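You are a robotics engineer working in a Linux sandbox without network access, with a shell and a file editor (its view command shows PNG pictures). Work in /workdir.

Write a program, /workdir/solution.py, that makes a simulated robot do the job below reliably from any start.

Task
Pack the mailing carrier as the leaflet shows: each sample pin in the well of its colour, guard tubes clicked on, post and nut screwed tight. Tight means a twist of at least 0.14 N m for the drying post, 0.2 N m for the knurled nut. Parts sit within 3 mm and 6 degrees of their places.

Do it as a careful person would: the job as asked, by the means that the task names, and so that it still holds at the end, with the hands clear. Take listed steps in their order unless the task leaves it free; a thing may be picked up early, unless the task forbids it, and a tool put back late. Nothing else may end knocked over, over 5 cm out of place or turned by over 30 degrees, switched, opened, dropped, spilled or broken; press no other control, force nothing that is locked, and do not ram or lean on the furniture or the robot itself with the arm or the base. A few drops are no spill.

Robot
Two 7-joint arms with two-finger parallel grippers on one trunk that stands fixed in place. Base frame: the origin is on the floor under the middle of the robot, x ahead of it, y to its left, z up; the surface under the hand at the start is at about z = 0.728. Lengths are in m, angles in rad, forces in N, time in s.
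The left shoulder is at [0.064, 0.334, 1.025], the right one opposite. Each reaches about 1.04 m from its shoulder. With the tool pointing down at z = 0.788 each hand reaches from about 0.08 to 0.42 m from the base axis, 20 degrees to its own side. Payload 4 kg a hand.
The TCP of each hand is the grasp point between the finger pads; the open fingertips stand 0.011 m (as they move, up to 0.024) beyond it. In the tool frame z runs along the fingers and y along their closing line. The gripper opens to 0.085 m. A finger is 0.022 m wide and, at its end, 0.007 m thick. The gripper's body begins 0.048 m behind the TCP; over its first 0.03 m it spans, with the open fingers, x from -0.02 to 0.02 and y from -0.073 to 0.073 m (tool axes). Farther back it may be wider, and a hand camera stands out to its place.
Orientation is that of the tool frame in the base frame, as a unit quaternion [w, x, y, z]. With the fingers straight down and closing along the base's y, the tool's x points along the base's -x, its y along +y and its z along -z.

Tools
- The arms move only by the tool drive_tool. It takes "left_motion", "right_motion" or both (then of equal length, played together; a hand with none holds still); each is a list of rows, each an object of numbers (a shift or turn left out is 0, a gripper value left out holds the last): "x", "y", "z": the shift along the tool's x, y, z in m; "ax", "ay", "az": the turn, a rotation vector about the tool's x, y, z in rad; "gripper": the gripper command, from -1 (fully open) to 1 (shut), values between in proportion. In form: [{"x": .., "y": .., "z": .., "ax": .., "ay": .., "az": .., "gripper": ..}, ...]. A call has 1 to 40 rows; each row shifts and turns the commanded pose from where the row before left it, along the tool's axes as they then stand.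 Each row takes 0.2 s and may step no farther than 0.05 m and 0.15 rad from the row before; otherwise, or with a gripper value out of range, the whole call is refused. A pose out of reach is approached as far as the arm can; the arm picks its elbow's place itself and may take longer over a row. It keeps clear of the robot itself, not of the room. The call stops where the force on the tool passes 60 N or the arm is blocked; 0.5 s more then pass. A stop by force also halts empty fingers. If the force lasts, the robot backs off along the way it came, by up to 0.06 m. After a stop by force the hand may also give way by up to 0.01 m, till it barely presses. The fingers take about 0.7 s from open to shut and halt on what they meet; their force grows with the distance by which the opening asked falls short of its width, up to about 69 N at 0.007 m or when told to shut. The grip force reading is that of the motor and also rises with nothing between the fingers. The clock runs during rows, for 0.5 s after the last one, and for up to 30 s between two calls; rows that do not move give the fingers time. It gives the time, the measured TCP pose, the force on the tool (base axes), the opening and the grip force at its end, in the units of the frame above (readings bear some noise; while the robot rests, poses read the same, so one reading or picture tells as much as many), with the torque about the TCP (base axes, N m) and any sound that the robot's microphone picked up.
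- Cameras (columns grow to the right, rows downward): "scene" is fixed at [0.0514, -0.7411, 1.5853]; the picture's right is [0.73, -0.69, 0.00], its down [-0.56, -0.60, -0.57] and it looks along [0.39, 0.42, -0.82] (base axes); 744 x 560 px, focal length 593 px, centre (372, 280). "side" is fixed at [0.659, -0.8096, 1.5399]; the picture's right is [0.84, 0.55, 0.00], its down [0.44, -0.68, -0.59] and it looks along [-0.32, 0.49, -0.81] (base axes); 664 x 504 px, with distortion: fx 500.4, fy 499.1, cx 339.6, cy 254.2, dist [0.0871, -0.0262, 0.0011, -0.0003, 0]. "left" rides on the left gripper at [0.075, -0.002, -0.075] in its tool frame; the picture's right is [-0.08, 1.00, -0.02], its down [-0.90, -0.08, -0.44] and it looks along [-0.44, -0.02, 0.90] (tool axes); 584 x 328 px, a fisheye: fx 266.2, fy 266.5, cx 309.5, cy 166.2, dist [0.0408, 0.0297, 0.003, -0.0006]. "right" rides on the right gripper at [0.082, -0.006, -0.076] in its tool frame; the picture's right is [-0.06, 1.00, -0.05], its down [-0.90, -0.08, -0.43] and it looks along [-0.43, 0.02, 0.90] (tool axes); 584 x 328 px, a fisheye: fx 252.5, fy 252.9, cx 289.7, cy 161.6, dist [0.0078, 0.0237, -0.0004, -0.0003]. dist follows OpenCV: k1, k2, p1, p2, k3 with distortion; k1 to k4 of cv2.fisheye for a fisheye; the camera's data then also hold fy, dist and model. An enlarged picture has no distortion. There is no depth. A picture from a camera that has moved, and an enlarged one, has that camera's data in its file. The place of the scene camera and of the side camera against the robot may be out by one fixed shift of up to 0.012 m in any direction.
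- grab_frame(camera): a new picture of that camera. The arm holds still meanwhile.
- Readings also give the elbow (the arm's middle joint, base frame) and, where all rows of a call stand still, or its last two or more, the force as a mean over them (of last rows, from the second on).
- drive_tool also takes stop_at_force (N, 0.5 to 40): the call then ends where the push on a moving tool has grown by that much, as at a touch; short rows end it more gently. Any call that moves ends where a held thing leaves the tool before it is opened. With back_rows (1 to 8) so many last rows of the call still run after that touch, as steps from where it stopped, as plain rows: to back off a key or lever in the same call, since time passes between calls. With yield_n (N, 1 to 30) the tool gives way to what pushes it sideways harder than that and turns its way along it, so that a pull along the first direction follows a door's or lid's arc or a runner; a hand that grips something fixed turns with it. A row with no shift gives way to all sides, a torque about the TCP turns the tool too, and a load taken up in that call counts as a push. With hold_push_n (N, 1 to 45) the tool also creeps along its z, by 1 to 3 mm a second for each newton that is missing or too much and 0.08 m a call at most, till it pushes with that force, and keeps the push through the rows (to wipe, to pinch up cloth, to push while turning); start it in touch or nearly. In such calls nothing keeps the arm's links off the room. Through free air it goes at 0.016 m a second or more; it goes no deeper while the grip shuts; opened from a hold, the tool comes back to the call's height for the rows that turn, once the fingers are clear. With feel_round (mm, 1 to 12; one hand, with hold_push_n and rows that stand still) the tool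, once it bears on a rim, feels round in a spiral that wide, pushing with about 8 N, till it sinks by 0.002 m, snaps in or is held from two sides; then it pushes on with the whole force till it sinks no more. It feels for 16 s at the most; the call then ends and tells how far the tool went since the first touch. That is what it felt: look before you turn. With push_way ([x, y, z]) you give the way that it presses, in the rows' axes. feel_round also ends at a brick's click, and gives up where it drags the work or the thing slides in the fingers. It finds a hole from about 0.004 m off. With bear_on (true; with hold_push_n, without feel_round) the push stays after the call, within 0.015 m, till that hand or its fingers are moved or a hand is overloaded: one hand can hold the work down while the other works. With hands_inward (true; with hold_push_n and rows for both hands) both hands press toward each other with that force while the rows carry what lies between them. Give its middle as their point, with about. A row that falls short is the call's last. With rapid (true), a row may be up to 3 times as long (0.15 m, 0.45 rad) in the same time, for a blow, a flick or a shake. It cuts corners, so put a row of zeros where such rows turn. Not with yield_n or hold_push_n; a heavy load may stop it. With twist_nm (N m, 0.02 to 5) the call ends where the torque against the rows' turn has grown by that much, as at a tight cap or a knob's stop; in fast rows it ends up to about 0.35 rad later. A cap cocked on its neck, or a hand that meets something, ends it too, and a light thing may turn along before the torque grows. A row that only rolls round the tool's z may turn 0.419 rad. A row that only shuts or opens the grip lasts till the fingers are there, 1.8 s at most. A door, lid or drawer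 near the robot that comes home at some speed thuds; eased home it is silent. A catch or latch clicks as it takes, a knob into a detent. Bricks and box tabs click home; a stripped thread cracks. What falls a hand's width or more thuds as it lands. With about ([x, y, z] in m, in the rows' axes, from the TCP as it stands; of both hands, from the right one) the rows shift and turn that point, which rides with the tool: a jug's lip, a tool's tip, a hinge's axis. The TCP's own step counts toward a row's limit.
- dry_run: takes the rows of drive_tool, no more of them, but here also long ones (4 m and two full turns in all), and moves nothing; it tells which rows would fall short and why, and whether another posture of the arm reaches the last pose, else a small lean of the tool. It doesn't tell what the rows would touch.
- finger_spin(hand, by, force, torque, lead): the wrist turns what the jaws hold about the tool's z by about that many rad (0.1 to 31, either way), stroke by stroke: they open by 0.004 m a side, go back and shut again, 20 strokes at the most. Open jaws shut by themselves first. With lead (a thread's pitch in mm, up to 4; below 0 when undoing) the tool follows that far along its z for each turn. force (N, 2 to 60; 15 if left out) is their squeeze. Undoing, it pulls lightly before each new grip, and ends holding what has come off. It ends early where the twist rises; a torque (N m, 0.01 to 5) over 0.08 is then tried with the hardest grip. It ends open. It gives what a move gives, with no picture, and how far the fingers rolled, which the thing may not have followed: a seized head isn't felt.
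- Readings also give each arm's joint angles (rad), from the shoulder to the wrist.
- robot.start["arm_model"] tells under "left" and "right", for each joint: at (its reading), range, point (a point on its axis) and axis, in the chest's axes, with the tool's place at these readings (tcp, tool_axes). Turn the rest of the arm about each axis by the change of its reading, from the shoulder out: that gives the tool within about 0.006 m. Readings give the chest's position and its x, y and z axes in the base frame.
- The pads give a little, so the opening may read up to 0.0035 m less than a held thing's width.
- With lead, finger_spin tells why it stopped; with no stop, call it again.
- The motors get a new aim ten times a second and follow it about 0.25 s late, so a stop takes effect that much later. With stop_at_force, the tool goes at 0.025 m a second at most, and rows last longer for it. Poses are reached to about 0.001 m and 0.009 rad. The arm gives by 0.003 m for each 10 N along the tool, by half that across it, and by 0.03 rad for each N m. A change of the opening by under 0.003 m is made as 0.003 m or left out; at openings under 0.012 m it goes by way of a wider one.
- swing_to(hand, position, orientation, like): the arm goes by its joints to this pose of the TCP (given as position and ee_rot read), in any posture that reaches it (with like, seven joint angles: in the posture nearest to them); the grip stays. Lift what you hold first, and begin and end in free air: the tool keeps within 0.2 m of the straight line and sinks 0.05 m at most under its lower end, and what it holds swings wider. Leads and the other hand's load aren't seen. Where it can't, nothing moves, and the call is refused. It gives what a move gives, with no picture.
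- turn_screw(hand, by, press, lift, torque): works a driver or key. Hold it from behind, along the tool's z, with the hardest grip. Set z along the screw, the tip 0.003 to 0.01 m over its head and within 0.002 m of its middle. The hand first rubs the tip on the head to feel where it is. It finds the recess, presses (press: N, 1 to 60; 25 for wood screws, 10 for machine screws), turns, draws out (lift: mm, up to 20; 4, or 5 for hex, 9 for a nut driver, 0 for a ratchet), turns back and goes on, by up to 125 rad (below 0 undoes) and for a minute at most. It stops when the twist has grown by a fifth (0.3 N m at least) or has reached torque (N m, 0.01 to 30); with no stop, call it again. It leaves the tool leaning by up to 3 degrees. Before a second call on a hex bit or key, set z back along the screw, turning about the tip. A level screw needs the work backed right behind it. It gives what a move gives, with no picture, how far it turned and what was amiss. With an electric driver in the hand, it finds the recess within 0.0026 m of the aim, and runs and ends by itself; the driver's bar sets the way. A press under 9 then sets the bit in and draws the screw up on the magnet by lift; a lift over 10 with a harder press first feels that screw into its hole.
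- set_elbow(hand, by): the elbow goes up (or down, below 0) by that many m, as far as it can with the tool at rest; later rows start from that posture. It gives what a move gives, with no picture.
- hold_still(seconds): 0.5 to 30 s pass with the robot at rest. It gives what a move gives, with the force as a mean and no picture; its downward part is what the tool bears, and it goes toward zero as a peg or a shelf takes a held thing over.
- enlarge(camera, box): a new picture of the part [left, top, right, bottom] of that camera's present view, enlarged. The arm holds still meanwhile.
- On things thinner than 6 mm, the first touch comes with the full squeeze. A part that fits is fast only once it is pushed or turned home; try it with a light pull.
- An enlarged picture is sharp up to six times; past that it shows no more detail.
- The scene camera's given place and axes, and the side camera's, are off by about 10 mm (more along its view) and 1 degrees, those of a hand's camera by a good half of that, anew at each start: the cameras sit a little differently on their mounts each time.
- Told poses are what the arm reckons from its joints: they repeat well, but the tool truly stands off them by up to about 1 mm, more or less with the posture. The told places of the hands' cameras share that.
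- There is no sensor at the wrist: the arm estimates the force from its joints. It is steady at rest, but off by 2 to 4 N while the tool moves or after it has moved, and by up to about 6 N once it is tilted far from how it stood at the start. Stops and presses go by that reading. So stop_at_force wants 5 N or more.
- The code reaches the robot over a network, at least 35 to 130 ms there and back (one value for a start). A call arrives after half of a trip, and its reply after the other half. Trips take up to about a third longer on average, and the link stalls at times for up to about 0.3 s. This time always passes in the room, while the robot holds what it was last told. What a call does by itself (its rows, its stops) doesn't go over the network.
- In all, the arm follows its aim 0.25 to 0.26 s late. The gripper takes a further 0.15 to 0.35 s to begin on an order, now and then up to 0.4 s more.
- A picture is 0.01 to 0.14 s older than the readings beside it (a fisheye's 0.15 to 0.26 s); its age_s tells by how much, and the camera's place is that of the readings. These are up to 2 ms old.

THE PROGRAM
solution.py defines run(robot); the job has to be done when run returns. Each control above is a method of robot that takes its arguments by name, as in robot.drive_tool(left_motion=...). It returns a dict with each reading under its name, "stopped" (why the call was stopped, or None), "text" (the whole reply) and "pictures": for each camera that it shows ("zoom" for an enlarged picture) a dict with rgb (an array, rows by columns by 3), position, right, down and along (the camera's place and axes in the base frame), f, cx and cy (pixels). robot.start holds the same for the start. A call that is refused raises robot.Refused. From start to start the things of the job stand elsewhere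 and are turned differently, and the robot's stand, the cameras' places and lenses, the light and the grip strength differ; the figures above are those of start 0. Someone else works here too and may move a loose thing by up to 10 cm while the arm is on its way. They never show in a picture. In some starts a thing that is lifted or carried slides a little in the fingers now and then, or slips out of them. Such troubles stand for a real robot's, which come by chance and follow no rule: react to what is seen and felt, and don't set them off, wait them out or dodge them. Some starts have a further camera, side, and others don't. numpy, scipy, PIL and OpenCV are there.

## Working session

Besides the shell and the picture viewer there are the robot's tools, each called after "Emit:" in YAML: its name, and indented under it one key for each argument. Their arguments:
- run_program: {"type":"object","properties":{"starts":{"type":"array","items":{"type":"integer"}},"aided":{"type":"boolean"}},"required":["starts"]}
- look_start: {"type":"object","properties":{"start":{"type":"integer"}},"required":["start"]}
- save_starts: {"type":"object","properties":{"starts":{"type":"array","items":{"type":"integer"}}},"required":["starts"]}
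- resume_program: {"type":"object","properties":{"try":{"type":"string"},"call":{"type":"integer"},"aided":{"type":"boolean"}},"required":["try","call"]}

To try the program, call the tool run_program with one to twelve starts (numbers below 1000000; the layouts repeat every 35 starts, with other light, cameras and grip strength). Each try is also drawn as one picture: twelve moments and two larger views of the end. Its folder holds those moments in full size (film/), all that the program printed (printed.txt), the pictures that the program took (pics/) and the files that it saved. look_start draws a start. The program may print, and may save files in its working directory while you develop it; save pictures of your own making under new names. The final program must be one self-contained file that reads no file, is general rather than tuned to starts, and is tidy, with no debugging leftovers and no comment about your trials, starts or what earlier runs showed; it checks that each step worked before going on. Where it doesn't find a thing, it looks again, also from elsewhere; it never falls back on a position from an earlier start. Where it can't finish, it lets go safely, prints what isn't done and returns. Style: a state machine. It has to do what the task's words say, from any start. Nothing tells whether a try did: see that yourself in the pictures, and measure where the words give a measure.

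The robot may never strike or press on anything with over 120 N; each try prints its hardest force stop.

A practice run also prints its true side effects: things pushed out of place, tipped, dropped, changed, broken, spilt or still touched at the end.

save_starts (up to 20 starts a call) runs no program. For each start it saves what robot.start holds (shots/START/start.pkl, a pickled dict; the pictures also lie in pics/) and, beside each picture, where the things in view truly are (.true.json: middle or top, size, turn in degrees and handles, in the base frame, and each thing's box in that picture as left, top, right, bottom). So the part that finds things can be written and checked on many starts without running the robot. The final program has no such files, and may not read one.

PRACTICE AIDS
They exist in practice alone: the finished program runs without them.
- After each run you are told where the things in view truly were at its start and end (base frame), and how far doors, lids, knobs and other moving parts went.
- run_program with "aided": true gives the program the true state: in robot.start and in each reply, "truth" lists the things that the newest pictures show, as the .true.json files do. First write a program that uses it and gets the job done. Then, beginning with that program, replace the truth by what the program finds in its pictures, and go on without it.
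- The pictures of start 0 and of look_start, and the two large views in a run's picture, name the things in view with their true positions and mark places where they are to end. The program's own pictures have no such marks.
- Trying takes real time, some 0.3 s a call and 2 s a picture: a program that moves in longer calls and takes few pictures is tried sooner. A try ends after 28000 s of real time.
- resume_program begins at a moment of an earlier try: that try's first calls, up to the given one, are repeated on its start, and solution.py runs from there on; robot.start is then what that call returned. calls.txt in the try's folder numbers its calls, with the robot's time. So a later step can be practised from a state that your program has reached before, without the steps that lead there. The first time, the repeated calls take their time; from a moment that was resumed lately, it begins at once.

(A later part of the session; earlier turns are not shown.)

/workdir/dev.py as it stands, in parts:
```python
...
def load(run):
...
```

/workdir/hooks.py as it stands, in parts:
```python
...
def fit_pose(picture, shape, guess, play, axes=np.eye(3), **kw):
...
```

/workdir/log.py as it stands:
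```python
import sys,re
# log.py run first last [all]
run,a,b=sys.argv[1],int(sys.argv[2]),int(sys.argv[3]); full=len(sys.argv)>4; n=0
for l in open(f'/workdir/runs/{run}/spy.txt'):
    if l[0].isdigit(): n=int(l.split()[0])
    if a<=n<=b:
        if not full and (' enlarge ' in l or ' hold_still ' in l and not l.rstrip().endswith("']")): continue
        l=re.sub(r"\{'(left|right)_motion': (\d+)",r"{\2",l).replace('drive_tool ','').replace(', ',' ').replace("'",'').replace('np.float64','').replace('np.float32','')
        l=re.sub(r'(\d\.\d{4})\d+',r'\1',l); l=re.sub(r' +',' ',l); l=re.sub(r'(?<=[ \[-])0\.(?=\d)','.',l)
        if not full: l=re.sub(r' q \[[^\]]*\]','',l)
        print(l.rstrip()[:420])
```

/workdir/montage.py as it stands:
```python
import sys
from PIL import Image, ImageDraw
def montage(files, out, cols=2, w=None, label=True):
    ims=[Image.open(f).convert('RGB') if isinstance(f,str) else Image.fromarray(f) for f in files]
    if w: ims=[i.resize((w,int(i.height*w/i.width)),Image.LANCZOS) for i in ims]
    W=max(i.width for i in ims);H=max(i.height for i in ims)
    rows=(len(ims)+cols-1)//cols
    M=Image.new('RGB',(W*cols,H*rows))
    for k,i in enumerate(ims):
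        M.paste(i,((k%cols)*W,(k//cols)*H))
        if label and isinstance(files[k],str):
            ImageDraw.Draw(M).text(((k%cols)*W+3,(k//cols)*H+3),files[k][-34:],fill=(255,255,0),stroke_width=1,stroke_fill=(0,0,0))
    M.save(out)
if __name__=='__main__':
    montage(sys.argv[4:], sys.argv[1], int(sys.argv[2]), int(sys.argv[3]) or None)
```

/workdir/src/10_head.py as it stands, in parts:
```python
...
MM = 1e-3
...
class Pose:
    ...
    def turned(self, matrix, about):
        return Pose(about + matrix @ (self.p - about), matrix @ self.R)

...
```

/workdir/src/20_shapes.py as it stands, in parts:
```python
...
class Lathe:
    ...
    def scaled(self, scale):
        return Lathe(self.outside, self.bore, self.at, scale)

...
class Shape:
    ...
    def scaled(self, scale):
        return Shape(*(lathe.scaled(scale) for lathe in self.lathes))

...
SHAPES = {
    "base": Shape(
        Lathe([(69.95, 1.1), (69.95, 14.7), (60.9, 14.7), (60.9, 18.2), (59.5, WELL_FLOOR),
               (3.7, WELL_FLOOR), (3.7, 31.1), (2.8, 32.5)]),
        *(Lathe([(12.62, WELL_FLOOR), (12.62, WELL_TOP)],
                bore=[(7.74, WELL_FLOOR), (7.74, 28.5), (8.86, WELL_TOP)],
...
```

```bash
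cd /workdir && grep '# idle\|# twist\|# fitted post\|# fitted nut\|# fitted washer\|# fitted cover' runs/014_start8/spy.txt | sed -E 's/ +/ /g; s/ 0\./ ./g; s/-0\./-./g' | cut -c1-130 | awk '/fitted/{n++; if(n%3!=0) next} {print}' | tail -50
```

```text
 # fitted post [ .07 -.28 2.3 ] .19 .86 carrier [659.74 -86.82 737.95] 18.55 .64
 # fitted post [ .11 -.2 .51] .14 .87 carrier [659.69 -86.83 738.15] 18.53 .64
 # idle [-.14 -.05 -.03 .04 .04 -.04 -.01 -.04 -.04 .01 . -.01] -.02
 # twist .0 dragged .02 slid -.28 push 14
 # twist .13 dragged .05 slid -.11 push 14
 # twist .12 dragged .11 slid -.0 push 14
 # twist .08 dragged .03 slid .16 push 14
 # twist -.03 dragged .06 slid -.01 push 14
 # twist -.06 dragged .01 slid .01 push 14
 # twist .03 dragged .06 slid -.07 push 14
 # twist -.07 dragged .08 slid .2 push 14
 # twist .09 dragged .04 slid .31 push 14
 # twist .01 dragged .1 slid .27 push 14
 # twist .05 dragged .06 slid -.09 push 14
 # twist .07 dragged .05 slid .14 push 14
 # twist .11 dragged .02 slid .59 push 14
 # twist .06 dragged .09 slid .92 push 14
 # twist .17 dragged .01 slid .75 push 14
 # twist .13 dragged .01 slid .71 push 14
 # twist .68 dragged .33 slid 1.25 push 14
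 # fitted post [-.06 -.13 -.42] .12 .85 carrier [660.03 -86.59 738.21] 17.98 .63
 # fitted nut [ .22 -.22 7.2 ] 1.22 .86 carrier [660.02 -86.4 738.43] 17.98 .59
 # fitted nut [ .08 -.44 5.25] .42 .89 carrier [660.02 -86.67 738.52] 17.95 .56
 # fitted nut [ .16 -.35 3.65] .9 .85 carrier [659.81 -86.44 738.48] 17.93 .58
 # fitted nut [ .17 -.44 2.02] .77 .88 carrier [659.88 -86.69 738.6 ] 17.93 .56
 # fitted nut [ .21 -.35 .47] .86 .88 carrier [659.85 -86.55 738.53] 17.9 .59
 # idle [-.07 . .05 .1 .09 -.15 -.01 -.04 -.06 -.04 .05 .02] -.0
 # twist .02 dragged .03 slid .33 push 14
 # twist .01 dragged .05 slid .3 push 14
 # twist -.01 dragged .09 slid .67 push 14
 # twist .04 dragged .04 slid .42 push 14
 # twist -.02 dragged .06 slid .41 push 14
 # twist -.08 dragged .05 slid .46 push 14
 # twist .02 dragged .1 slid .37 push 14
 # twist -.08 dragged .01 slid .46 push 14
 # twist .0 dragged .04 slid .65 push 14
 # twist .12 dragged .02 slid .51 push 14
 # twist .12 dragged .07 slid .44 push 14
 # twist .16 dragged .07 slid .63 push 14
 # twist .12 dragged .06 slid .73 push 14
 # twist .22 dragged .03 slid .74 push 14
 # twist .36 dragged .06 slid 1.27 push 14
 # twist .26 dragged .12 slid .23 push 14
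 # twist .46 dragged .01 slid .25 push 14
 # twist .52 dragged .09 slid .37 push 14
 # fitted nut [ .02 -.32 .52] 1.04 .92 carrier [660.11 -86.52 738.39] 17.75 .58
```

```bash
cd /workdir && python3 log.py 014_start6 146 162 | cut -c1-230
```

```text
146 213.4 take/travel r {1} p [.5351 .0106 .8438] F [-1.1 -1.6 .3] M [.35 -.1 -.06] w .0353 .0
147 214.5 take r {3} p [.5351 .0115 .8046] F [-.7 -1.5 -.3] M [.18 -.08 .04] w .0353 .0
 # fit take pic 63 sup .93 shown 1.0 moved [.17 0. .64] deg .0
150 217.5 take r {6 stop_at_force: 7} p [.5343 .0108 .7752] F [-.3 -.6 .2] M [.07 .02 -.12] w .0353 .1
151 218.7 take/close_fingers/grip r {1} p [.5343 .011 .7753] F [-.5 -.9 -1.0] M [.07 -.04 -.11] w .0223 18.5
152 220.1 carry/rise r {4} p [.5342 .0103 .8156] F [-.5 -.5 -.8] M [.13 .01 -.13] w .0223 18.5
 # fit measure_load pic 64 sup .84 shown .92 moved [-.07 -.14 .48] deg .45
 # plan pin 5 [538. 10. 801.] [ 0. -.01 1. ] right tilt 10 w 35 cost 1.0 1.8 to [.7 .023 .795] cpu .02
155 223.5 carry/travel r {7} p [.7002 .0233 .8211] F [-.2 -1.3 -.4] M [.22 -.11 -.12] w .0201 1.4
 # STATE align
 # SETBACK the pin has left the fingers
 # STATE recover
158 225.8 state/recover/let_go r {1} p [.6999 .0234 .8207] F [-.2 -1.4 -.6] M [.24 -.14 -.12] w .0353 .0
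159 227.2 state/recover/rise r {4} p [.6996 .0231 .8605] F [1.4 -1.0 -2.9] M [.12 .2 -.13] w .0357 .1
160 229.1 visit/look_down/travel r {6} p [.6463 .0054 1.0796] F [-.6 -.5 -.7] M [.06 -.05 .08] w .0849 .1
```

```bash
cd /workdir && python3 log.py 014_start3 1764 1850 | grep -v 'fit measure_carrier' | sed -E 's/ M \[[^]]*\]//; s/\[stops so far: 1 the hardest at 129 N\]?//' | cut -c1-170
```

```text
1764 2657.7 take/look hold_still r {seconds: .5} p [.3164 -.4487 1.0601] F [-.7 1.7 1.5] w .0359 .1 
 # fit take pic 598 sup .89 shown 1.0 moved [-.08 .33 -.02] deg .0
1766 2659.5 take l {6 stop_at_force: 7} p [.5079 -.0564 .7482] F [-.3 .7 .6] w .0406 .0 
1767 2660.7 take/close_fingers/grip l {1} p [.508 -.0565 .7483] F [-.5 .8 .9] w .0261 8.7 
1768 2662.1 carry/rise l {4} p [.5077 -.0561 .7884] F [-2.6 .9 -1.4] w .0261 9.3 
1769 2663.1 carry/measure_load/look hold_still r {seconds: .5} p [.3164 -.4487 1.0601] F [-.8 1.8 1.5] w .0359 .0 
 # fit measure_load pic 599 sup .73 shown .82 moved [-2.94 .41 3.71] deg .38
 # plan washer None [507. -53. 764.] [ 0. -.01 1. ] left tilt 0 w 40 cost .6 1.4 to [.602 .075 .866] cpu .02
1771 2665.5 carry/travel l {8} p [.6018 .0756 .9011] F [-1.4 .6 -.6] w .0261 9.0 
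 # STATE align
1772 2666.5 align/measure_load/look hold_still r {seconds: .5} p [.3164 -.4487 1.0601] F [-.9 1.8 1.6] w .0359 .0 
 # fit measure_load pic 600 sup .69 shown .82 moved [-.67 -.01 .8 ] deg .29
 # fit measure_load pic 600 sup .74 shown .84 moved [ 1.58 .02 -3.2 ] deg 6.86
1775 2668.4 state/align l {1} p [.603 .0741 .8995] F [-1.0 1.4 -.7] w .0261 9.2 
1776 2669.5 align/measure_load/look hold_still r {seconds: .5} p [.3164 -.4487 1.0601] F [-.9 1.7 1.7] w .0359 .0 
 # fit measure_load pic 602 sup .69 shown .82 moved [ .92 -.02 -1.07] deg .69
1779 2671.1 state/align l {1} p [.6031 .0742 .8932] F [-1.4 1.2 .0] w .0261 9.4 
1780 2675.2 insert l {20 stop_at_force: 8} p [.6028 .0742 .8803] F [-1.3 .8 -.4] w .0273 16.9  "stopped in row 18 (left hand): the force on the tool changed by as much as
1781 2676.3 insert/measure_load/look hold_still r {seconds: .5} p [.3164 -.4487 1.0601] F [-.9 1.9 1.6] w .0359 .0 
 # fit measure_load pic 604 sup .48 shown .95 moved [ .06 .04 -.09] deg .63
 # inserted washer [-.56 -.43 11.84]
1784 2679.8 insert l {8 stop_at_force: 11} p [.6017 .075 .88] F [-1.4 1.6 -.2] w .0273 18.1  "stopped in row 7 (left hand): the force on the tool changed by as much as wa
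1785 2680.8 insert/measure_load/look hold_still r {seconds: .5} p [.3164 -.4487 1.0601] F [-1.1 1.7 1.8] w .0359 .0 
 # fit measure_load pic 606 sup .43 shown .95 moved [ .06 -.03 .04] deg 1.4
 # SETBACK the washer does not show in the fingers
 # STATE recover
1787 2682.8 state/recover/rise l {4} p [.6017 .0749 .9201] F [-.1 1.6 -2.1] w .0273 18.5 
1788 2684.2 carry/rise l {4} p [.602 .075 .9602] F [-.4 1.3 -.1] w .0273 18.4 
1789 2685.2 carry/measure_load/look hold_still r {seconds: .5} p [.3164 -.4487 1.0601] F [-1.1 1.7 1.7] w .0359 .0 
 # fit measure_load pic 607 sup .35 shown .96 moved [ 2.07 -.25 -1.25] deg 8.77
 # fit measure_load pic 607 sup .53 shown .96 moved [ 3.74 -.15 -2.92] deg 21.51
 # fit measure_load pic 607 sup .95 shown .96 moved [ 8.88 -.19 -9.42] deg 22.93
 # plan washer None [603. 74. 941.] [ .43 -.29 .86] left tilt 2 w 40 cost .6 11.9 to [.499 -.05 .743] cpu .17
1791 2688.3 carry/travel l {10} p [.4989 -.0498 .7733] F [2.0 1.0 -2.0] w .0273 18.4 
1792 2689.4 set_down/measure_load/look hold_still r {seconds: .5} p [.3164 -.4487 1.0601] F [-1.2 1.6 1.6] w .0359 .1 
 # fit measure_load pic 608 sup .96 shown .96 moved [-.16 .02 .07] deg 1.26
1794 2690.7 set_down l {3} p [.4997 -.049 .7545] F [1.5 .6 -1.0] w .0273 18.4 
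1795 2692.6 set_down l {7 stop_at_force: 6} p [.4991 -.0498 .7482] F [1.2 .1 -.6] w .0273 18.1  "stopped in row 7 (left hand): the force on the tool changed by as much as
1796 2693.6 set_down/let_go l {1} p [.4991 -.0498 .7481] F [1.5 -.4 -1.9] w .0398 .1 
1797 2695.2 set_down/rise l {5} p [.4993 -.0495 .7977] F [.4 1.5 -1.4] w .0398 .1 
 # plan washer None [508. -56. 733.] [-0. -.01 1. ] left tilt 0 w 40 cost .6 2.0 to [.599 .077 .863] cpu .62
1798 2697.8 inspect/look_down/travel l {6} p [.4868 -.0131 .9168] F [-.5 1.4 .1] w .085 .0 
1799 2698.8 scan/scan/look hold_still r {seconds: .5} p [.3164 -.4487 1.06] F [-1.2 1.5 1.4] w .0359 .1 
 # plan washer None [509. -55. 729.] [-0. 0. 1.] left tilt 0 w 40 cost .6 2.0 to [.599 .077 .863] cpu .62
 # STATE approach
1801 2701.3 state/approach/travel l {4} p [.5089 -.0553 .8193] F [-.6 1.2 -.2] w .0394 .1 
1802 2702.4 approach/confirm/look hold_still r {seconds: .5} p [.3164 -.4488 1.06] F [-1.2 1.5 1.7] w .0359 .1 
 # fit approach pic 610 sup .95 shown 1.0 moved [-.05 -.52 -1.08] deg .0
 # plan washer None [509. -56. 728.] [-0. -0. 1.] left tilt 0 w 40 cost .6 2.0 to [.599 .077 .863] cpu .35
1804 2703.8 take/travel l {2} p [.5092 -.055 .818] F [-.2 1.7 -1.2] w .0394 .0 
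1805 2704.9 take l {3} p [.5089 -.0562 .7786] F [-.4 1.5 -1.6] w .0394 .1 
1806 2706.0 take/look hold_still r {seconds: .5} p [.3164 -.4487 1.0601] F [-1.2 1.5 1.6] w .0359 .1 
 # fit take pic 611 sup .92 shown 1.0 moved [ .17 .08 -.04] deg .0
1808 2708.2 take l {7 stop_at_force: 7} p [.509 -.0555 .7489] F [-.9 1.6 -.7] w .0394 .1 
1809 2709.3 take/close_fingers/grip l {1} p [.5088 -.0555 .7489] F [-.7 1.6 -.4] w .0261 8.8 
1810 2710.7 carry/rise l {4} p [.5089 -.0556 .7891] F [-.8 1.5 -1.6] w .0261 8.8 
1811 2711.8 carry/measure_load/look hold_still r {seconds: .5} p [.3164 -.4487 1.0601] F [-1.3 1.5 1.6] w .0359 .1 
 # fit measure_load pic 612 sup .71 shown .81 moved [-2.54 .21 3.19] deg .42
 # plan washer None [508. -53. 764.] [-0. -.01 1. ] left tilt 0 w 40 cost .6 1.4 to [.601 .077 .867] cpu .02
1813 2714.5 carry/travel l {10} p [.602 .0773 .9009] F [-1.4 1.0 -.7] w .0261 8.4 
 # STATE align
1814 2715.6 align/measure_load/look hold_still r {seconds: .5} p [.3165 -.4487 1.0601] F [-1.2 1.5 1.8] w .0363 .1 
 # fit measure_load pic 613 sup .71 shown .82 moved [-.68 .01 .74] deg .16
1817 2717.2 state/align l {1} p [.6027 .0757 .8986] F [-1.6 1.2 -.8] w .0261 8.5 
1818 2718.3 align/measure_load/look hold_still r {seconds: .5} p [.3164 -.4487 1.0601] F [-1.1 1.4 1.7] w .0359 .1 
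 # fit measure_load pic 615 sup .7 shown .82 moved [-.07 -.02 .15] deg .07
1821 2720.3 state/align l {1} p [.6033 .0758 .8947] F [-.2 1.3 -1.6] w .0261 9.3 
1822 2723.8 insert l {18 stop_at_force: 8} p [.6045 .0754 .8825] F [.5 1.3 .1] w .0261 8.2  "stopped in row 14 (left hand): the force on the tool changed by as much as wa
1823 2724.9 insert/measure_load/look hold_still r {seconds: .5} p [.3164 -.4487 1.0601] F [-1.4 1.5 1.7] w .0359 .1 
 # fit measure_load pic 617 sup .54 shown .85 moved [ .79 -.08 -2.08] deg 12.3
 # fit measure_load pic 617 sup .66 shown .93 moved [ 5.49 .13 -6.22] deg 6.02
 # inserted washer [-3.3 .54 12.97]
1826 2729.3 insert l {13 stop_at_force: 11} p [.5945 .0779 .8797] F [-.1 .5 .3] w .0273 17.7  "stopped in row 13 (left hand): the force on the tool changed by as much as 
1827 2730.3 insert/measure_load/look hold_still r {seconds: .5} p [.3164 -.4487 1.0601] F [-.8 1.3 2.1] w .0359 .0 
 # fit measure_load pic 619 sup .86 shown .97 moved [ 6.05 -.04 -6.66] deg 8.01
 # inserted washer [ 1.97 -.57 18.21]
1830 2743.4 insert l {13 stop_at_force: 15} p [.5897 .0795 .8636] F [-.9 2.9 6.6] w .0273 17.9 
1831 2744.4 insert/measure_load/look hold_still r {seconds: .5} p [.3163 -.4487 1.0601] F [-.8 1.1 2.0] w .0359 .0 
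 # fit measure_load pic 621 sup .83 shown .97 moved [ .49 -.11 -.64] deg 1.32
 # inserted washer [.44 .3 4.02]
 # SETBACK the washer does not go onto its seat
 # STATE recover
1834 2746.7 state/recover/rise l {4} p [.5889 .0804 .8992] F [.2 .4 -.5] w .0273 18.1 
1835 2748.2 carry/rise l {4} p [.5892 .0802 .9395] F [-.2 2.4 -1.5] w .0273 18.0 
1836 2749.2 carry/measure_load/look hold_still r {seconds: .5} p [.3164 -.4487 1.0601] F [-.9 1.1 2.0] w .0359 .0 
 # fit measure_load pic 623 sup .95 shown .96 moved [ .09 -.05 -.96] deg 7.15
 # plan washer None [599. 78. 923.] [ .15 -.04 .99] left tilt 31 w 40 cost .6 11.7 to [.492 -.016 .741] cpu .14
1838 2751.8 carry/travel l {9} p [.4926 -.0164 .7719] F [1.7 1.5 .4] w .0273 18.5 
1839 2752.9 set_down/measure_load/look hold_still r {seconds: .5} p [.3164 -.4487 1.0601] F [-.8 .8 1.5] w .0363 .1 
 # fit measure_load pic 624 sup .98 shown .96 moved [ .03 .04 -.1 ] deg .24
1841 2754.2 set_down l {3} p [.4923 -.0167 .7524] F [1.1 .9 -.3] w .0273 18.3 
1842 2755.9 set_down l {7 stop_at_force: 6} p [.4911 -.0163 .7477] F [.4 1.3 1.4] w .0273 18.4  "stopped in row 6 (left hand): the force on the tool changed by as much as
1843 2757.1 set_down/let_go l {1} p [.492 -.0159 .7474] F [.6 .8 -.3] w .0398 .0 
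1844 2758.7 set_down/rise l {5} p [.4919 -.0162 .7971] F [1.4 1.3 -1.3] w .0398 .1 
 # plan washer None [503. -20. 733.] [-0. -0. 1.] left tilt 10 w 40 cost 1.0 2.0 to [.596 .078 .865] cpu .6
1845 2761.1 inspect/look_down/travel l {5} p [.4628 .0043 .9169] F [.4 -.8 -1.0] w .085 .0 
1846 2762.1 scan/scan/look hold_still r {seconds: .5} p [.3164 -.4487 1.06] F [-.8 .7 1.6] w .0359 .0 
 # plan washer None [504. -19. 729.] [-0. 0. 1.] left tilt 10 w 40 cost 1.0 2.1 to [.596 .078 .865] cpu .59
 # STATE approach
1848 2765.1 state/approach/travel l {7} p [.5016 -.0194 .8212] F [-.2 1.9 -.3] w .0398 .1 
1849 2766.1 approach/confirm/look hold_still r {seconds: .5} p [.3164 -.4487 1.06] F [-.6 1.1 1.6] w .0359 .0 
 # fit approach pic 626 sup .95 shown 1.0 moved [ .15 -.13 -1.33] deg .0
 # plan washer None [504. -19. 728.] [0. 0. 1.] left tilt 10 w 40 cost 1.0 2.0 to [.596 .078 .865] cpu .36
```

```bash
cd /workdir && cat showfits.py && python3 showfits.py 014_start3 3 611 612 612r 615 617 619 && grep -h -A1 'washer' runs/014_start{7,8,9}/spy.txt runs/011_start*/spy.txt | grep 'inserted washer' ; for r in 014_start7 014_start8 014_start9 014_start3; do grep -B14 'inserted washer' runs/$r/spy.txt | grep 'fit measure_load' | tail -3 | sed -E 's/ +/ /g'; done
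```

```text
# showfits.py run out n1 n2 ... : pictures with their last fit drawn
exec(open('/workdir/dev.py').read())
run=sys.argv[1]; pics,x=load('/workdir/runs/'+run); byn={p.n:p for p in pics}
ims=[]
for a in sys.argv[3:]:
    raw=a.endswith('r'); n=int(a.rstrip('r')); p=byn[n]
    fs=[f for f in x['fits'] if f['n']==n and not raw]
    items=[]; t=f"{n} {p.meta['by'][-1]}"
    if fs:
        f=max(fs,key=lambda f:f['support']); t+=f" {f['support']:.2f}"
        items=[(Shape(*[Lathe(*l,scale=1.0) for l in f['lathes']]),Pose(*f['pose']))]
    ims.append(draw(p,items,t))
cols=min(len(ims),int(sys.argv[2])); montage(ims,'/workdir/tmp/fits.png',cols,1320//cols if cols>2 else 560)
   # inserted washer [-0.92  0.   16.3 ]
   # inserted washer [-0.41 -0.7  16.74]
   # inserted washer [0.76 0.57 2.05]
   # inserted washer [ 0.44  0.19 18.35]
   # inserted washer [0.02 0.46 3.35]
   # inserted washer [-0.68  0.21  2.63]
   # inserted washer [ 0.4   0.15 19.77]
   # inserted washer [-0.21 -0.2  19.03]
   # inserted washer [ 0.42 -0.64  0.64]
 # fit measure_load pic 554 sup 0.59 shown 0.84 moved [ 0.55 0.03 -0.73] deg 3.3
 # fit measure_load pic 556 sup 0.69 shown 0.87 moved [ 0.53 -0.09 -1.72] deg 9.47
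 # fit measure_load pic 558 sup 0.73 shown 0.97 moved [ 2.14 -0.15 -2.48] deg 0.31
 # fit measure_load pic 327 sup 0.74 shown 0.99 moved [ 2.97 -0.1 -5.72] deg 18.22
 # fit measure_load pic 329 sup 0.82 shown 0.98 moved [ 0.44 -0.22 -0.68] deg 2.48
 # fit measure_load pic 331 sup 0.78 shown 0.98 moved [-0.45 0.02 0.07] deg 5.16
 # fit measure_load pic 480 sup 0.81 shown 0.85 moved [ 0.12 0. -0.15] deg 0.05
 # fit measure_load pic 482 sup 0.86 shown 0.9 moved [ 0.06 -0.06 -0.44] deg 6.38
 # fit measure_load pic 484 sup 0.75 shown 0.99 moved [ 1. -0.03 -1.14] deg 0.8
 # fit measure_load pic 631 sup 0.74 shown 0.89 moved [-0.06 -0.01 0.08] deg 0.1
 # fit measure_load pic 633 sup 0.89 shown 1.0 moved [ 1.99 -0.05 -3.23] deg 11.01
 # fit measure_load pic 635 sup 0.8 shown 1.0 moved [ 0.19 0.04 -0.32] deg 0.14
```

View /workdir/tmp/fits.png

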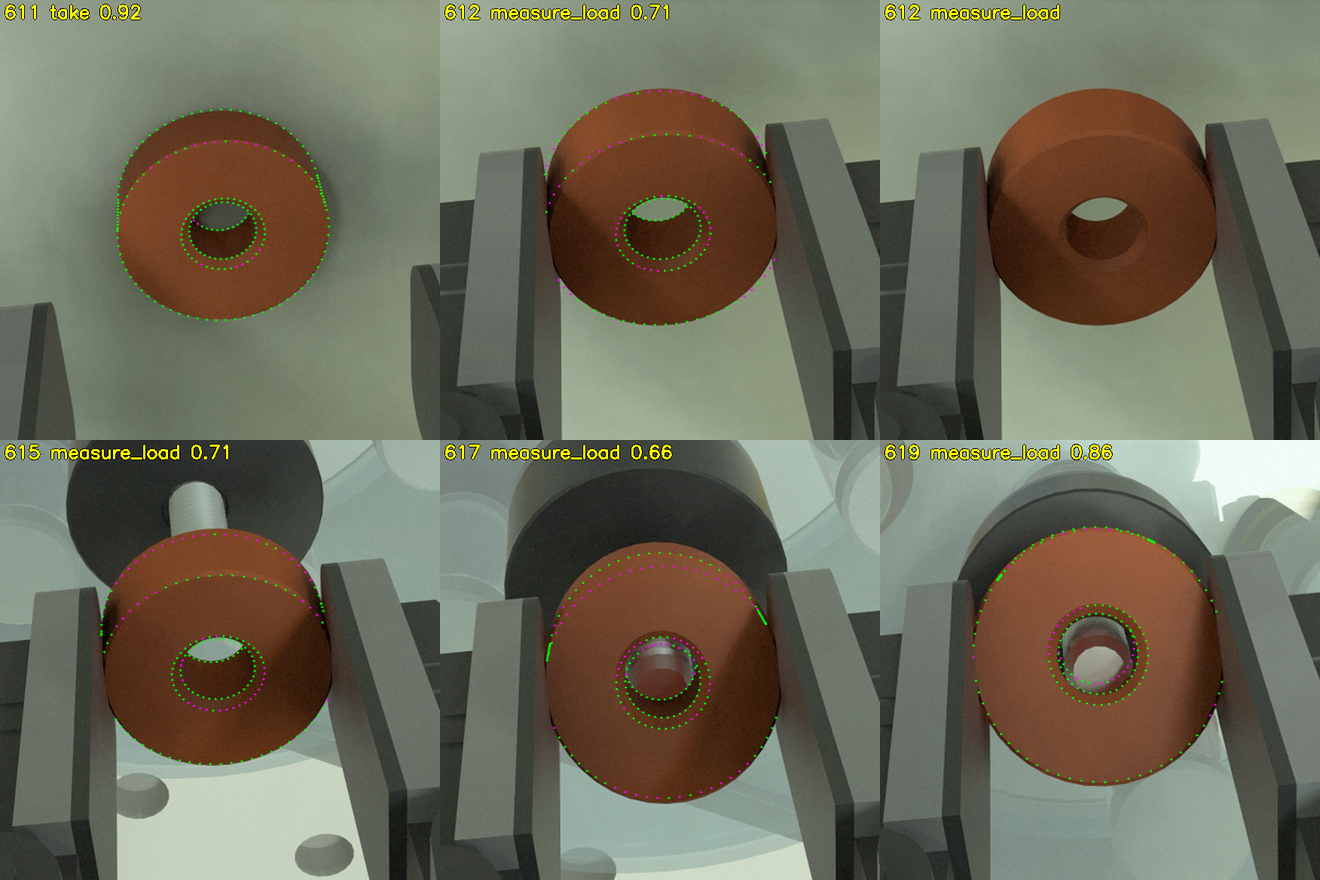

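```bash
cd /workdir && cat src/20_shapes.py src/30_vision.py src/40_search.py
```

```text
# ---------------------------------------------------------------------------------------------
# Shapes of the parts and of the hand
# ---------------------------------------------------------------------------------------------

class Lathe:
    """A solid of revolution about z, from (radius, height) corners that run bottom to top."""

    def __init__(self, outside, bore=(), at=(0, 0, 0), scale=MM):
        self.outside = np.array(outside, float) * scale
        self.bore = np.array(bore, float).reshape(-1, 2) * scale
        self.at = np.array(at, float) * scale
        self.radius = self.outside[:, 0].max()

    def scaled(self, scale):
        return Lathe(self.outside, self.bore, self.at, scale)

    def contains(self, points):
        x, y, z = np.moveaxis(points - self.at, -1, 0)
        r = np.hypot(x, y)
        inside = (r < self.radius) & (z > self.outside[0, 1]) & (z < self.outside[-1, 1])
        r, z = r[inside], z[inside]
        solid = r < np.interp(z, self.outside[:, 1], self.outside[:, 0]) - 0.03 * MM
        if len(self.bore):
            solid &= r > np.interp(z, self.bore[:, 1], self.bore[:, 0]) + 0.03 * MM
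        inside[inside] = solid
        return inside

    def edges(self, eye):
        """Points and tangents of the corner circles, and of the flanks as seen from eye."""
        points, tangents = [], []
        for r, z in np.vstack([self.outside, self.bore]):
            if r > 2 * MM:
                angles = around(int(18 * np.sqrt(r / MM)))
                points.append(r * heading(angles) + z * UP)
                tangents.append(heading(angles + np.pi / 2))
        to_eye = flat(eye - self.at)
        for (r, low), (upper_r, high) in itertools.pairwise(self.outside):
            if r == upper_r and r < length(to_eye) and high - low > 2 * MM:
                heights = np.arange(low + 0.5 * MM, high, 0.8 * MM)
                for side in (-1, 1):
                    foot = r * heading(azimuth_of(to_eye) + side * np.arccos(r / length(to_eye)))
                    points.append(foot + heights[:, None] * UP)
                    tangents.append(np.tile(UP, (len(heights), 1)))
        return np.vstack(points) + self.at, np.vstack(tangents)

    def skin(self):
        """Points all over the outside, a few millimetres apart."""
        step = 3 * MM if self.radius < 20 * MM else 6 * MM
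        corners = np.vstack([self.outside, [0.0, self.outside[-1, 1]]])
        rings = [ring for a, b in itertools.pairwise(corners)
                 for ring in np.linspace(a, b, int(length(b - a) / step) + 1, endpoint=False)]
        return np.vstack([r * heading(around(int(6.3 * r / step) + 1)) + z * UP
                          for r, z in rings]) + self.at


class Shape:
    """A part: lathes with parallel axes. Its origin is the middle of its foot."""

    SIGHT_STEPS = np.geomspace(0.4 * MM, 110 * MM, 26)

    def __init__(self, *lathes):
        self.lathes = lathes
        self.radius = max(lathe.radius for lathe in lathes)
        self.height = max(lathe.outside[-1, 1] + lathe.at[2] for lathe in lathes)
        self.middle = UP * self.height / 2
        self.reach = np.hypot(self.radius, self.height / 2)

    def scaled(self, scale):
        return Shape(*(lathe.scaled(scale) for lathe in self.lathes))

    def joined(self, other, at):
        return Shape(*self.lathes, *(Lathe(lathe.outside, lathe.bore, lathe.at + at, 1.0)
                                     for lathe in other.lathes))

    @cached_property
    def skin(self):
        return np.vstack([lathe.skin() for lathe in self.lathes])

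    def envelops(self, points, margin):
        x, y, z = np.moveaxis(points - self.middle, -1, 0)
        return (np.hypot(x, y) < self.radius + margin) & (np.abs(z) < self.height / 2 + 2 * margin)

    def hides(self, points, eye):
        sight = points[:, None] + unit(eye - points)[:, None] * self.SIGHT_STEPS[:, None]
        within = self.envelops(sight, 0.0)
        near = sight[within]
        within[within] = np.any([lathe.contains(near) for lathe in self.lathes], axis=0)
        return within.any(axis=1)

    def edges(self, pose, eye):
        """The edges that show from eye when the shape stands at pose."""
        eye = pose.inward(eye)
        points, tangents = map(np.vstack, zip(*(lathe.edges(eye) for lathe in self.lathes)))
        shown = ~self.hides(points, eye)
        return pose.outward(points[shown]), tangents[shown] @ pose.R.T

    def footing(self, pose):
        """The spot under the middle, level with the lowest point."""
        return flat(pose.outward(self.middle)) + UP * pose.outward(self.skin)[:, 2].min()

    def resting(self, R, spot):
        """The pose with that turn and that footing."""
        return Pose(spot - self.footing(Pose(np.zeros(3), R)), R)


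WELL_CIRCLE, WELL_FLOOR, WELL_TOP = 45.0, 19.7, 29.5

SHAPES = {
    "base": Shape(
        Lathe([(69.95, 1.1), (69.95, 14.7), (60.9, 14.7), (60.9, 18.2), (59.5, WELL_FLOOR),
               (3.7, WELL_FLOOR), (3.7, 31.1), (2.8, 32.5)]),
        *(Lathe([(12.62, WELL_FLOOR), (12.62, WELL_TOP)],
                bore=[(7.74, WELL_FLOOR), (7.74, 28.5), (8.86, WELL_TOP)],
                at=WELL_CIRCLE * heading(angle)) for angle in around(6))),
    "pin": Shape(Lathe([(6.6, 0), (7.55, 1), (7.55, 9.85), (11.25, 9.85), (11.25, 19.7), (7.97, 19.7),
                        (7.97, 25.4), (6.85, 26.5), (1.5, 26.5), (1.5, 32), (0.56, 32), (0.56, 45)])),
    "tube": Shape(Lathe([(11.2, 0), (11.2, 28.2), (11.2, 32.55), (10.23, 33.5)])),
    "post": Shape(Lathe([(12.14, 0), (12.14, 15.1), (12.14, 51.1), (12.14, 70.4), (3.7, 70.4),
                         (3.7, 107.7), (2.8, 108.9)])),
    "cover": Shape(Lathe([(64.7, 0), (64.7, 77.4), (17.8, 77.4), (17.8, 93)], bore=[(4.4, 77.4), (4.4, 93)])),
    "washer": Shape(Lathe([(13.03, 0), (13.03, 8.35)],
                          bore=[(5.15, 0), (4.16, 0.8), (4.16, 7.55), (5.15, 8.35)])),
    "nut": Shape(Lathe([(9, 0), (9, 4.5), (13.9, 4.5), (13.9, 17.5)], bore=[(4.15, 0), (4.15, 17.5)])),
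}


def fingertip(opening):
    """How far the fingertips stand beyond the TCP; the fingers swing on links."""
    return np.sqrt(0.05715 ** 2 - (opening / 2 - 0.0055) ** 2) - 0.033


def hand_boxes(opening, camera):
    """Boxes (low corner, high corner) in the tool frame that enclose the hand. Pads come first."""
    half, tip = opening / 2 / MM, fingertip(opening) / MM
    finger = [((-11, 0, -38), (11, 7.5, 0)), ((-8, 7.5, -42), (8, 14, -6.5)),
              ((-15, 0, -62), (15, 33, -40)), ((-19, 0, -82), (19, 42, -58))]
    one = np.array(finger) + [0, half, tip]
    both = np.stack([one, np.sort(one * [1, -1, 1], axis=1)], axis=1).reshape(-1, 2, 3)
    body = [((-20, -72, -105), (20, 72, -48)), ((-39, -39, -170), (39, 39, -103)),
            ((-47, -47, -360), (47, 47, -170)), ((-58, -20, -125), (-32, 20, -85)),
            ((38, -48, -172), (88, 48, -138)), camera / MM + [(-22, -19, -40), (22, 19, 5)]]
    return np.vstack([both, body]) * MM


def box_gaps(points, boxes):
    """For each box, the distance to the nearest of the points."""
    if not len(points):
        return np.full(len(boxes), np.inf)
    points, boxes = points.astype(np.float32).T[None], boxes.astype(np.float32)[..., None]
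    beyond = np.maximum(np.maximum(boxes[:, 0] - points, points - boxes[:, 1]), 0)
    return np.sqrt((beyond * beyond).sum(axis=1).min(axis=1))


# ---------------------------------------------------------------------------------------------
# Measuring in pictures
# ---------------------------------------------------------------------------------------------

def camera_pose(data):
    axes = np.column_stack([data["right"], data["down"], data["along"]])
    return Pose(np.array(data["position"], float), Rotation.from_matrix(axes).as_matrix())


def lens_pixels(data, rays):
    """Where directions in a camera's own axes fall in its picture."""
    x, y, z = np.moveaxis(rays, -1, 0)
    if data.get("model") == "fisheye":
        across = np.maximum(np.hypot(x, y), 1e-12)
        angle = np.arctan2(across, z)
        gain = angle * np.polyval([*data["dist"][::-1], 1.0], angle ** 2) / across
    else:
        gain = 1 / np.maximum(z, 1e-6)
        if data.get("model") == "radial":
            squared = np.minimum((x * x + y * y) * gain ** 2, 1.0)
            gain = gain * (1 + data["dist"][0] * squared + data["dist"][1] * squared ** 2)
    return np.stack([x * gain * data["f"] + data["cx"] - 0.5,
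                     y * gain * data.get("fy", data["f"]) + data["cy"] - 0.5], axis=-1)


def sample(image, pixels):
    return cv2.remap(image, pixels.astype(np.float32), None, cv2.INTER_LINEAR,
                     borderMode=cv2.BORDER_REPLICATE)


class Picture:
    """A picture with the pose of its camera and, for a hand's camera, the hand that blocks the view."""

    def __init__(self, data, camera, tool=None, boxes=()):
        self.data, self.camera, self.tool, self.boxes = data, camera, tool, boxes
        self.rgb = np.ascontiguousarray(data["rgb"])
        self.size = np.array(self.rgb.shape[1::-1])

    @cached_property
    def smooth(self):
        return cv2.GaussianBlur(self.rgb.astype(np.float32), (0, 0), 0.8)

    @cached_property
    def grain(self):
        """The step between neighbouring pixels that noise alone makes."""
        return max(float(np.median(length(np.diff(self.smooth[::4], axis=1)))), 0.3)

    def pixels(self, points):
        return lens_pixels(self.data, self.camera.inward(points))

    def pixel_size(self, point):
        return self.camera.inward(point)[2] / self.data["f"]

    def shows(self, points, margin=3):
        """Whether points lie in the picture and are not behind the hand."""
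        pixels = self.pixels(points)
        shown = ((pixels > margin) & (pixels < self.size - 1 - margin)).all(axis=-1)
        if len(self.boxes):
            eye = self.tool.inward(self.camera.p)
            sight = self.tool.inward(points) - eye + 1e-12
            for low, high in self.boxes:
                a, b = (low - eye) / sight, (high - eye) / sight
                enter, leave = np.minimum(a, b).max(axis=-1), np.maximum(a, b).min(axis=-1)
                shown &= (enter > leave) | (enter > 1) | (leave < 0)
        return shown

    def plan_view(self, centre, half, cell):
        """The picture laid on the level plane through centre: rows run along y, columns along x."""
        steps = np.arange(-round(half / cell), round(half / cell) + 1) * cell
        points = centre + np.stack([*np.meshgrid(steps, steps), np.zeros((len(steps),) * 2)], -1)
        blur = 0.45 * cell / self.pixel_size(centre)
        image = cv2.GaussianBlur(self.smooth, (0, 0), blur) if blur > 0.8 else self.smooth
        return sample(image, self.pixels(points)), points

    def nearest_edges(self, pixels, normals, window):
        """For each pixel, how far along its normal the likeliest edge lies, and how distinct it is."""
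        steps = np.linspace(-1, 1, 2 * int(2 * window + 3) + 1) * int(2 * window + 3) / 2
        line = pixels[:, None] + normals[:, None] * steps[:, None]
        aside = (normals[:, ::-1] * [1.5, -1.5])[:, None]
        left, middle, right = (sample(self.smooth, line + k * aside) for k in (-1, 0, 1))
        profile = (left + middle + right) / 3
        slope = length(profile[:, 2:] - profile[:, :-2])
        skew = length(right - left)[:, 2:-2] / 3
        before, here, after = slope[:, :-2], slope[:, 1:-1], slope[:, 2:]
        peak = (here > before) & (here >= after) & (here > 1.6 * self.grain) & (here > 2 * skew)
        distinct = peak * here / (here + 3 * self.grain)
        best = np.argmax(distinct * np.exp(-(steps[2:-2] / window) ** 2), axis=1)
        at = np.arange(len(pixels)), best
        bend = np.minimum(before[at] - 2 * here[at] + after[at], -1e-6)
        return steps[2:-2][best] + np.clip(0.25 * (before[at] - after[at]) / bend, -1, 1), distinct[at]


@dataclass
class Fit:
    pose: Pose
    support: float
    shown: float


def match_edges(picture, shape, pose, screens, window):
    """The shape's edges that should show, and by how many windows the picture's lie off them."""
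    points, tangents = shape.edges(pose, picture.camera.p)
    shown = picture.shows(points)
    for screen in screens:
        shown &= ~screen.hides(points, picture.camera.p)
    if shown.sum() < 20:
        return None
    points, tangents = points[shown], tangents[shown]
    pixels = picture.pixels(points)
    normals = unit(picture.pixels(points + 1e-5 * tangents) - pixels)[:, ::-1] * [1, -1]
    offsets, distinct = picture.nearest_edges(pixels, normals, window)
    slopes = np.stack([((picture.pixels(points + 1e-5 * way) - pixels) * normals).sum(axis=1) / 1e-5
                       for way in np.eye(3)], axis=1)
    return points, slopes / window, offsets / window, distinct, shown


def fit_pose(picture, shape, guess, play, axes=np.eye(3), search=2.5 * MM, screens=()):
    """Moves the shape from guess until its edges lie on those in the picture.

    play holds how far it may plausibly be shifted along, and turned about, the three axes.
    screens are parts that may stand in front of it.
    """
    pose, moved, firmness = guess, np.zeros(6), np.diag(1 / np.square(play))
    size = picture.pixel_size(guess.outward(shape.middle)) if picture else 0.0
    for stage in (0, 0.2, 0.4, 0.6, 0.8, 1, 1):
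        reach = search ** (1 - stage) * (0.3 * MM) ** stage
        match = size > 0 and match_edges(picture, shape, pose, screens, max(reach / size, 1.5 ** (2 - stage)))
        if not match:
            return Fit(guess, 0.0, 0.0)
        points, slopes, offsets, distinct, shown = match
        middle = pose.outward(shape.middle)
        jacobian = np.hstack([slopes @ axes, np.cross(points - middle, slopes) @ axes])
        misses = offsets
        for spread in np.linspace(0.7, 0.25, 5):
            weighted = jacobian.T * distinct ** 2 / (spread ** 2 + misses ** 2) / 8
            step = np.linalg.solve(weighted @ jacobian + firmness, weighted @ offsets - firmness @ moved)
            misses = offsets - jacobian @ step
        pose = pose.turned(turn(axes @ step[3:]), middle).shifted(axes @ step[:3])
        moved += step
    return Fit(pose, float(np.mean((distinct > 0) & (np.abs(misses) < 0.6))), float(shown.mean()))


def best_fit(picture, shape, guesses, play, enough=0.85, **options):
    """Fits from one guess after another, until a fit has support enough."""
    fits = []
    for guess in guesses:
        fits.append(fit_pose(picture, shape, guess, play, **options))
        if fits[-1].support > enough:
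            break
    return max(fits, key=lambda fit: fit.support)


# ---------------------------------------------------------------------------------------------
# Finding things in pictures
# ---------------------------------------------------------------------------------------------

STANDING = [np.eye(3)]
LYING = [turn_onto(UP, axis) for axis in heading(around(36))]
UPSIDE_DOWN = [turn([np.pi, 0, 0])]


def edge_directions(image, grain):
    """Per pixel, the doubled angle of the edge's normal as a vector; it is short where no edge is."""
    gx, gy = (cv2.Sobel(image, -1, *order) / 8 for order in ((1, 0), (0, 1)))
    xx, yy, xy = ((a * b).sum(axis=2) for a, b in ((gx, gx), (gy, gy), (gx, gy)))
    scale = xx + yy + (1.5 * grain) ** 2 + 0.2 * cv2.GaussianBlur(xx + yy, (0, 0), 3)
    return (xx - yy) / scale, 2 * xy / scale


def likely_poses(picture, shape, turns, centre, half):
    """Poses of the shape, resting within half of centre, at which its outline matches; best first."""
    eye, cell = picture.camera.p, max(0.7 * MM, shape.radius / 55, picture.pixel_size(centre))
    poses = [shape.resting(R, centre) for R in turns]
    outlines = [shape.edges(pose, eye) for pose in poses]

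    def nearness(heights, level):
        return np.exp(-((heights - level) / (9 * MM)) ** 2)

    heights = outlines[0][0][:, 2]
    anchor = flat(centre) + UP * max(heights[::10], key=lambda level: nearness(heights, level).sum())
    plan, places = picture.plan_view(anchor, half + shape.reach + 8 * MM, cell)
    fields, scores = edge_directions(plan, picture.grain), []
    for points, tangents in outlines:
        laid = on_level(eye, points, anchor[2])
        along = azimuth_of(on_level(eye, points + 1e-4 * tangents, anchor[2]) - laid)
        weights = nearness(points[:, 2], anchor[2])
        columns, rows = np.round((laid - anchor)[:, :2] / cell).astype(int).T
        reach = np.abs([columns, rows]).max()
        kernels = np.zeros((2, 2 * reach + 1, 2 * reach + 1), np.float32)
        for kernel, wave in zip(kernels, (np.cos, np.sin)):
            np.add.at(kernel, (rows + reach, columns + reach), -wave(2 * along) * weights / weights.sum())
        scores.append(sum(cv2.filter2D(image, -1, kernel, borderType=cv2.BORDER_CONSTANT)
                          for image, kernel in zip(fields, kernels)))
    best = np.max(scores, axis=0) * (np.abs(places - anchor).max(axis=2) < half)
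    peaks = zip(*np.nonzero((best > 0.33) & (best == cv2.dilate(best, np.ones((13, 13))))))
    return [(best[at], poses[np.argmax([score[at] for score in scores])].shifted(places[at] - anchor))
            for at in sorted(peaks, key=lambda at: -best[at])]


def spot_carrier(picture, shape, centre, half, levels, sixths=1):
    """Finds the base at one of the levels above centre, trying so many sixths of a turn."""
    turns = [turn(UP * yaw) for yaw in around(48)[:8 * sixths]]
    matches = [match for level in levels
               for match in likely_poses(picture, shape, turns, centre + UP * level, half)[:2]]
    for _, guess in sorted(matches, key=lambda match: -match[0])[:4]:
        fit = fit_pose(picture, shape, guess, [0.02] * 3 + [0.02, 0.02, 0.2], search=3.5 * MM)
        if fit.support > 0.6 and fit.shown > 0.5:
            return fit.pose
    return None


def facing(picture, pose, radius, height):
    """Points of a ring round a part's axis, on the side that the camera sees."""
    side = azimuth_of(pose.inward(picture.camera.p))
    return pose.outward(radius * heading(side + np.linspace(-1, 1, 15)) + UP * height)


def cap_evidence(picture, tube, pose):
    """On what share of its girth a tube at that pose shows a white cap next to its clear body."""
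    rings = np.array([facing(picture, pose, tube.radius, share * tube.height)
                      for share in (0.94, 0.88, 0.79, 0.68)])
    if picture.shows(rings).mean() < 0.6:
        return 0.0
    red = sample(picture.smooth, picture.pixels(rings))[..., 0]
    return float(np.mean(red[:2].min(axis=0) > 1.04 * red[2:].max(axis=0) + 2))


def fit_resting(picture, shape, guess, thorough=False, screens=()):
    """Measures a part that rests at about guess: plumb or level, unless the picture says otherwise."""
    axis = unit(flat(guess.axis)) if guess.lying else UP * np.sign(guess.axis[2])
    square = guess.turned(turn_onto(guess.axis, axis), guess.outward(shape.middle))
    offsets = [np.zeros(3), *(2 * MM * heading(around(6) + azimuth_of(axis)) if thorough else ())]
    options = {"search": (1.5 if guess.lying else 2.5) * MM, "screens": screens}
    shifts = [6 * MM, 6 * MM, 8 * MM]
    held = best_fit(picture, shape, map(square.shifted, offsets), shifts + [1e-4, 1e-4, 0.2], **options)
    if held.support > 0.9:
        return held
    free = best_fit(picture, shape, [guess, held.pose][:1 + thorough], shifts + [0.2] * 3, **options)
    return free if free.support > held.support + 0.07 else held


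def fit_lying_tube(picture, tube, guess):
    """Finds the cap's end of a tube that lies at about guess, and measures the tube. None if no cap shows."""
    def capped(pose):
        return cap_evidence(picture, tube, pose)

    ends = (guess, guess @ Pose(UP * tube.height, UPSIDE_DOWN[0]))
    guess = max((end.shifted(end.axis * slide * MM) for slide in sorted(range(-6, 7), key=abs) for end in ends),
                key=capped)
    fit = fit_resting(picture, tube, guess, thorough=True) if capped(guess) > 0.4 else None
    return fit if fit and capped(fit.pose) > 0.55 else None


def tint(picture, shape, pose, points):
    """The hue (degrees) and saturation of those of the shape's points that show; NaN if none does."""
    points = pose.outward(points[~shape.hides(points, pose.inward(picture.camera.p))])
    points = points[picture.shows(points)]
    if len(points) < 5:
        return np.nan, np.nan
    hue, saturation, _ = cv2.cvtColor(sample(picture.smooth, picture.pixels(points)[None]) / 255,
                                      cv2.COLOR_RGB2HSV)[0].T
    vivid = saturation >= np.median(saturation)
    return middle_hue(hue[vivid]), float(np.median(saturation[vivid]))


def middle_hue(hues):
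    """The median of hues, with the seam of the colour circle laid at cyan, which no part has."""
    return np.nanmedian((np.asarray(hues) + 180) % 360 - 180, axis=0)


def well_hues(picture, shape, pose):
    return np.array([tint(picture, shape, pose, well.skin())[0] for well in shape.lathes[1:7]])


def hue_gap(a, b):
    return np.abs((np.subtract(a, b) + 180) % 360 - 180)
```

```bash
cd /workdir && cat > tmp/sq.py <<'E'
exec(open('/workdir/dev.py').read())
for run in ['014_start3','014_start7','014_start8','014_start9','011_start0','011_start1','011_start2','011_start5','011_start10','011_start11']:
    try: P,x=pickle.load(open(f'/workdir/runs/{run}/pics.pkl','rb'))
    except Exception as e: continue
    sh=SHAPES['washer'].scaled(x['scale']); F=x['fits']; todo=[]
    for a,b in zip(F,F[1:]):
        if a['by']=='take' and b['by']=='measure_load' and abs(b['lathes'][0][0][-1,1]-sh.height)<1e-5: todo.append(b)
    if not todo: continue
    pics,_=load('/workdir/runs/'+run); byn={p.n:p for p in pics}
    for f in todo:
        p=byn[f['n']]; g=Pose(*f['guess']); y=p.tool.R[:,1]; k0=1-p.meta['opening']/(26e-3*x['scale'])
        out=[]
        for k in (0,k0-0.01,k0,k0+0.01):
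            S=np.eye(3)-k*np.outer(y,y)
            fit=fit_pose(p,sh,g.turned(S,g.p),[4*MM,MM,4*MM,.01,.2,.01],p.tool.R)
            d=(fit.pose.p-g.p)@p.tool.R/MM
            out.append(f"k {k:.3f} s {fit.support:.2f} x {d[0]:.1f} z {d[2]:.1f}")
        print(run,' | '.join(out))
E
python3 tmp/sq.py
```

```text
014_start3 k 0.000 s 0.73 x -3.0 z 3.7 | k 0.047 s 0.84 x -1.2 z 1.7 | k 0.057 s 0.88 x -0.5 z 0.9 | k 0.067 s 0.84 x -0.0 z 0.3
014_start3 k 0.000 s 0.71 x -2.6 z 3.2 | k 0.047 s 0.84 x -1.1 z 1.4 | k 0.057 s 0.81 x -0.4 z 0.7 | k 0.067 s 0.78 x 0.1 z 0.1
014_start3 k 0.000 s 0.73 x -2.6 z 3.4 | k 0.032 s 0.87 x -2.0 z 2.6 | k 0.042 s 0.90 x -1.4 z 2.0 | k 0.052 s 0.91 x -1.0 z 1.5
014_start7 k 0.000 s 0.65 x -2.4 z 2.2 | k 0.061 s 0.74 x -0.4 z 0.1 | k 0.071 s 0.74 x 0.1 z -0.4 | k 0.081 s 0.72 x 0.6 z -0.9
014_start8 k 0.000 s 0.71 x -2.6 z 3.4 | k 0.046 s 0.86 x -1.2 z 1.6 | k 0.056 s 0.87 x -0.8 z 1.1 | k 0.066 s 0.85 x -0.5 z 0.8
014_start9 k 0.000 s 0.82 x -2.2 z 2.0 | k 0.020 s 0.84 x -1.2 z 1.1 | k 0.030 s 0.84 x -1.0 z 0.8 | k 0.040 s 0.85 x -0.6 z 0.4
```

```bash
cd /workdir && cat runs/014_start4/printed.txt | head -8; python3 log.py 014_start4 0 640 | grep '# scan\|SETBACK\|# fitted' | cut -c1-330 | sed 's/ carrier .*//' | head -50
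```

```text
take: [448] the pin has shifted
choose: [615] there is no pin that can be taken
carry: [928] stopped in row 13 (right hand): the held thing left the tool; the commanded pose is now the measured one
approach: [1107] the tube is not where it was
approach: [1119] the tube is not where it was
screw: [1306] the post does not run down its thread
screw: [1356] the post does not run down its thread
screw: [1420] the post does not run down its thread
 # scan pic 19 gone [] new [(pi5 (686 77 753) .68)] missing 15
 # scan pic 20 gone [] new [(po (531 144 804) .78)] missing 14
 # scan pic 21 gone [] new [(pi4 (529 -150 755) .78) (pi1 (470 -99 754) .79) (tu (397 -140 749) .79)] missing 11
 # scan pic 26 gone [] new [(pi3 (459 225 756) .73)] missing 10
 # scan pic 28 gone [] new [(wa (373 -16 737) .8) (pi0 (298 0 754) .71)] missing 8
 # scan pic 36 gone [] new [(nu (492 -217 737) .88) (tu (558 -197 748) .71)] missing 6
 # scan pic 40 gone [] new [(tu (756 -37 740) .71)] missing 5
 # scan pic 42 gone [] new [(tu (651 -187 751) .57)] missing 4
 # scan pic 43 gone [] new [(co (837 -184 781) .91) (tu (754 -292 754) .68)] missing 2
 # scan pic 57 gone [] new [(tu (626 -369 743) .64)] missing 1
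 # scan pic 111 gone [] new [(pi2 (588 200 757) .64)] missing 0
 # scan pic 113 gone [(po (531 144 804) .81)] new [(po (531 143 792) .71)] missing 0
 # fitted pin [ .22 -.29 .32] .06 .9
 # fitted pin [ .35 -.09 .12] .17 .9
 # fitted pin [.46 .11 .32] .25 .91
 # scan pic 160 gone [(po (530 142 792) .7)] new [(po (531 143 801) .76)] missing 0
 # fitted pin [ .43 -.1 .36] .2 .9
 # fitted pin [-.06 -.2 .12] .09 .85
 # SETBACK the pin has shifted
 # scan pic 193 gone [(pi0 (298 1 756) .84)] new [(pi0 (298 1 756) .0)] missing 1
 # scan pic 222 gone [] new [(po (269 -306 799) .61)] missing 1
 # scan pic 257 gone [(po (269 -306 799) .61)] new [] missing 1
 # scan pic 287 gone [] new [(tu (135 595 747) .55)] missing 1
 # SETBACK there is no pin that can be taken
 # scan pic 308 gone [(pi0 (298 1 756) .0)] new [(pi0 (281 75 741) .62)] missing 0
```

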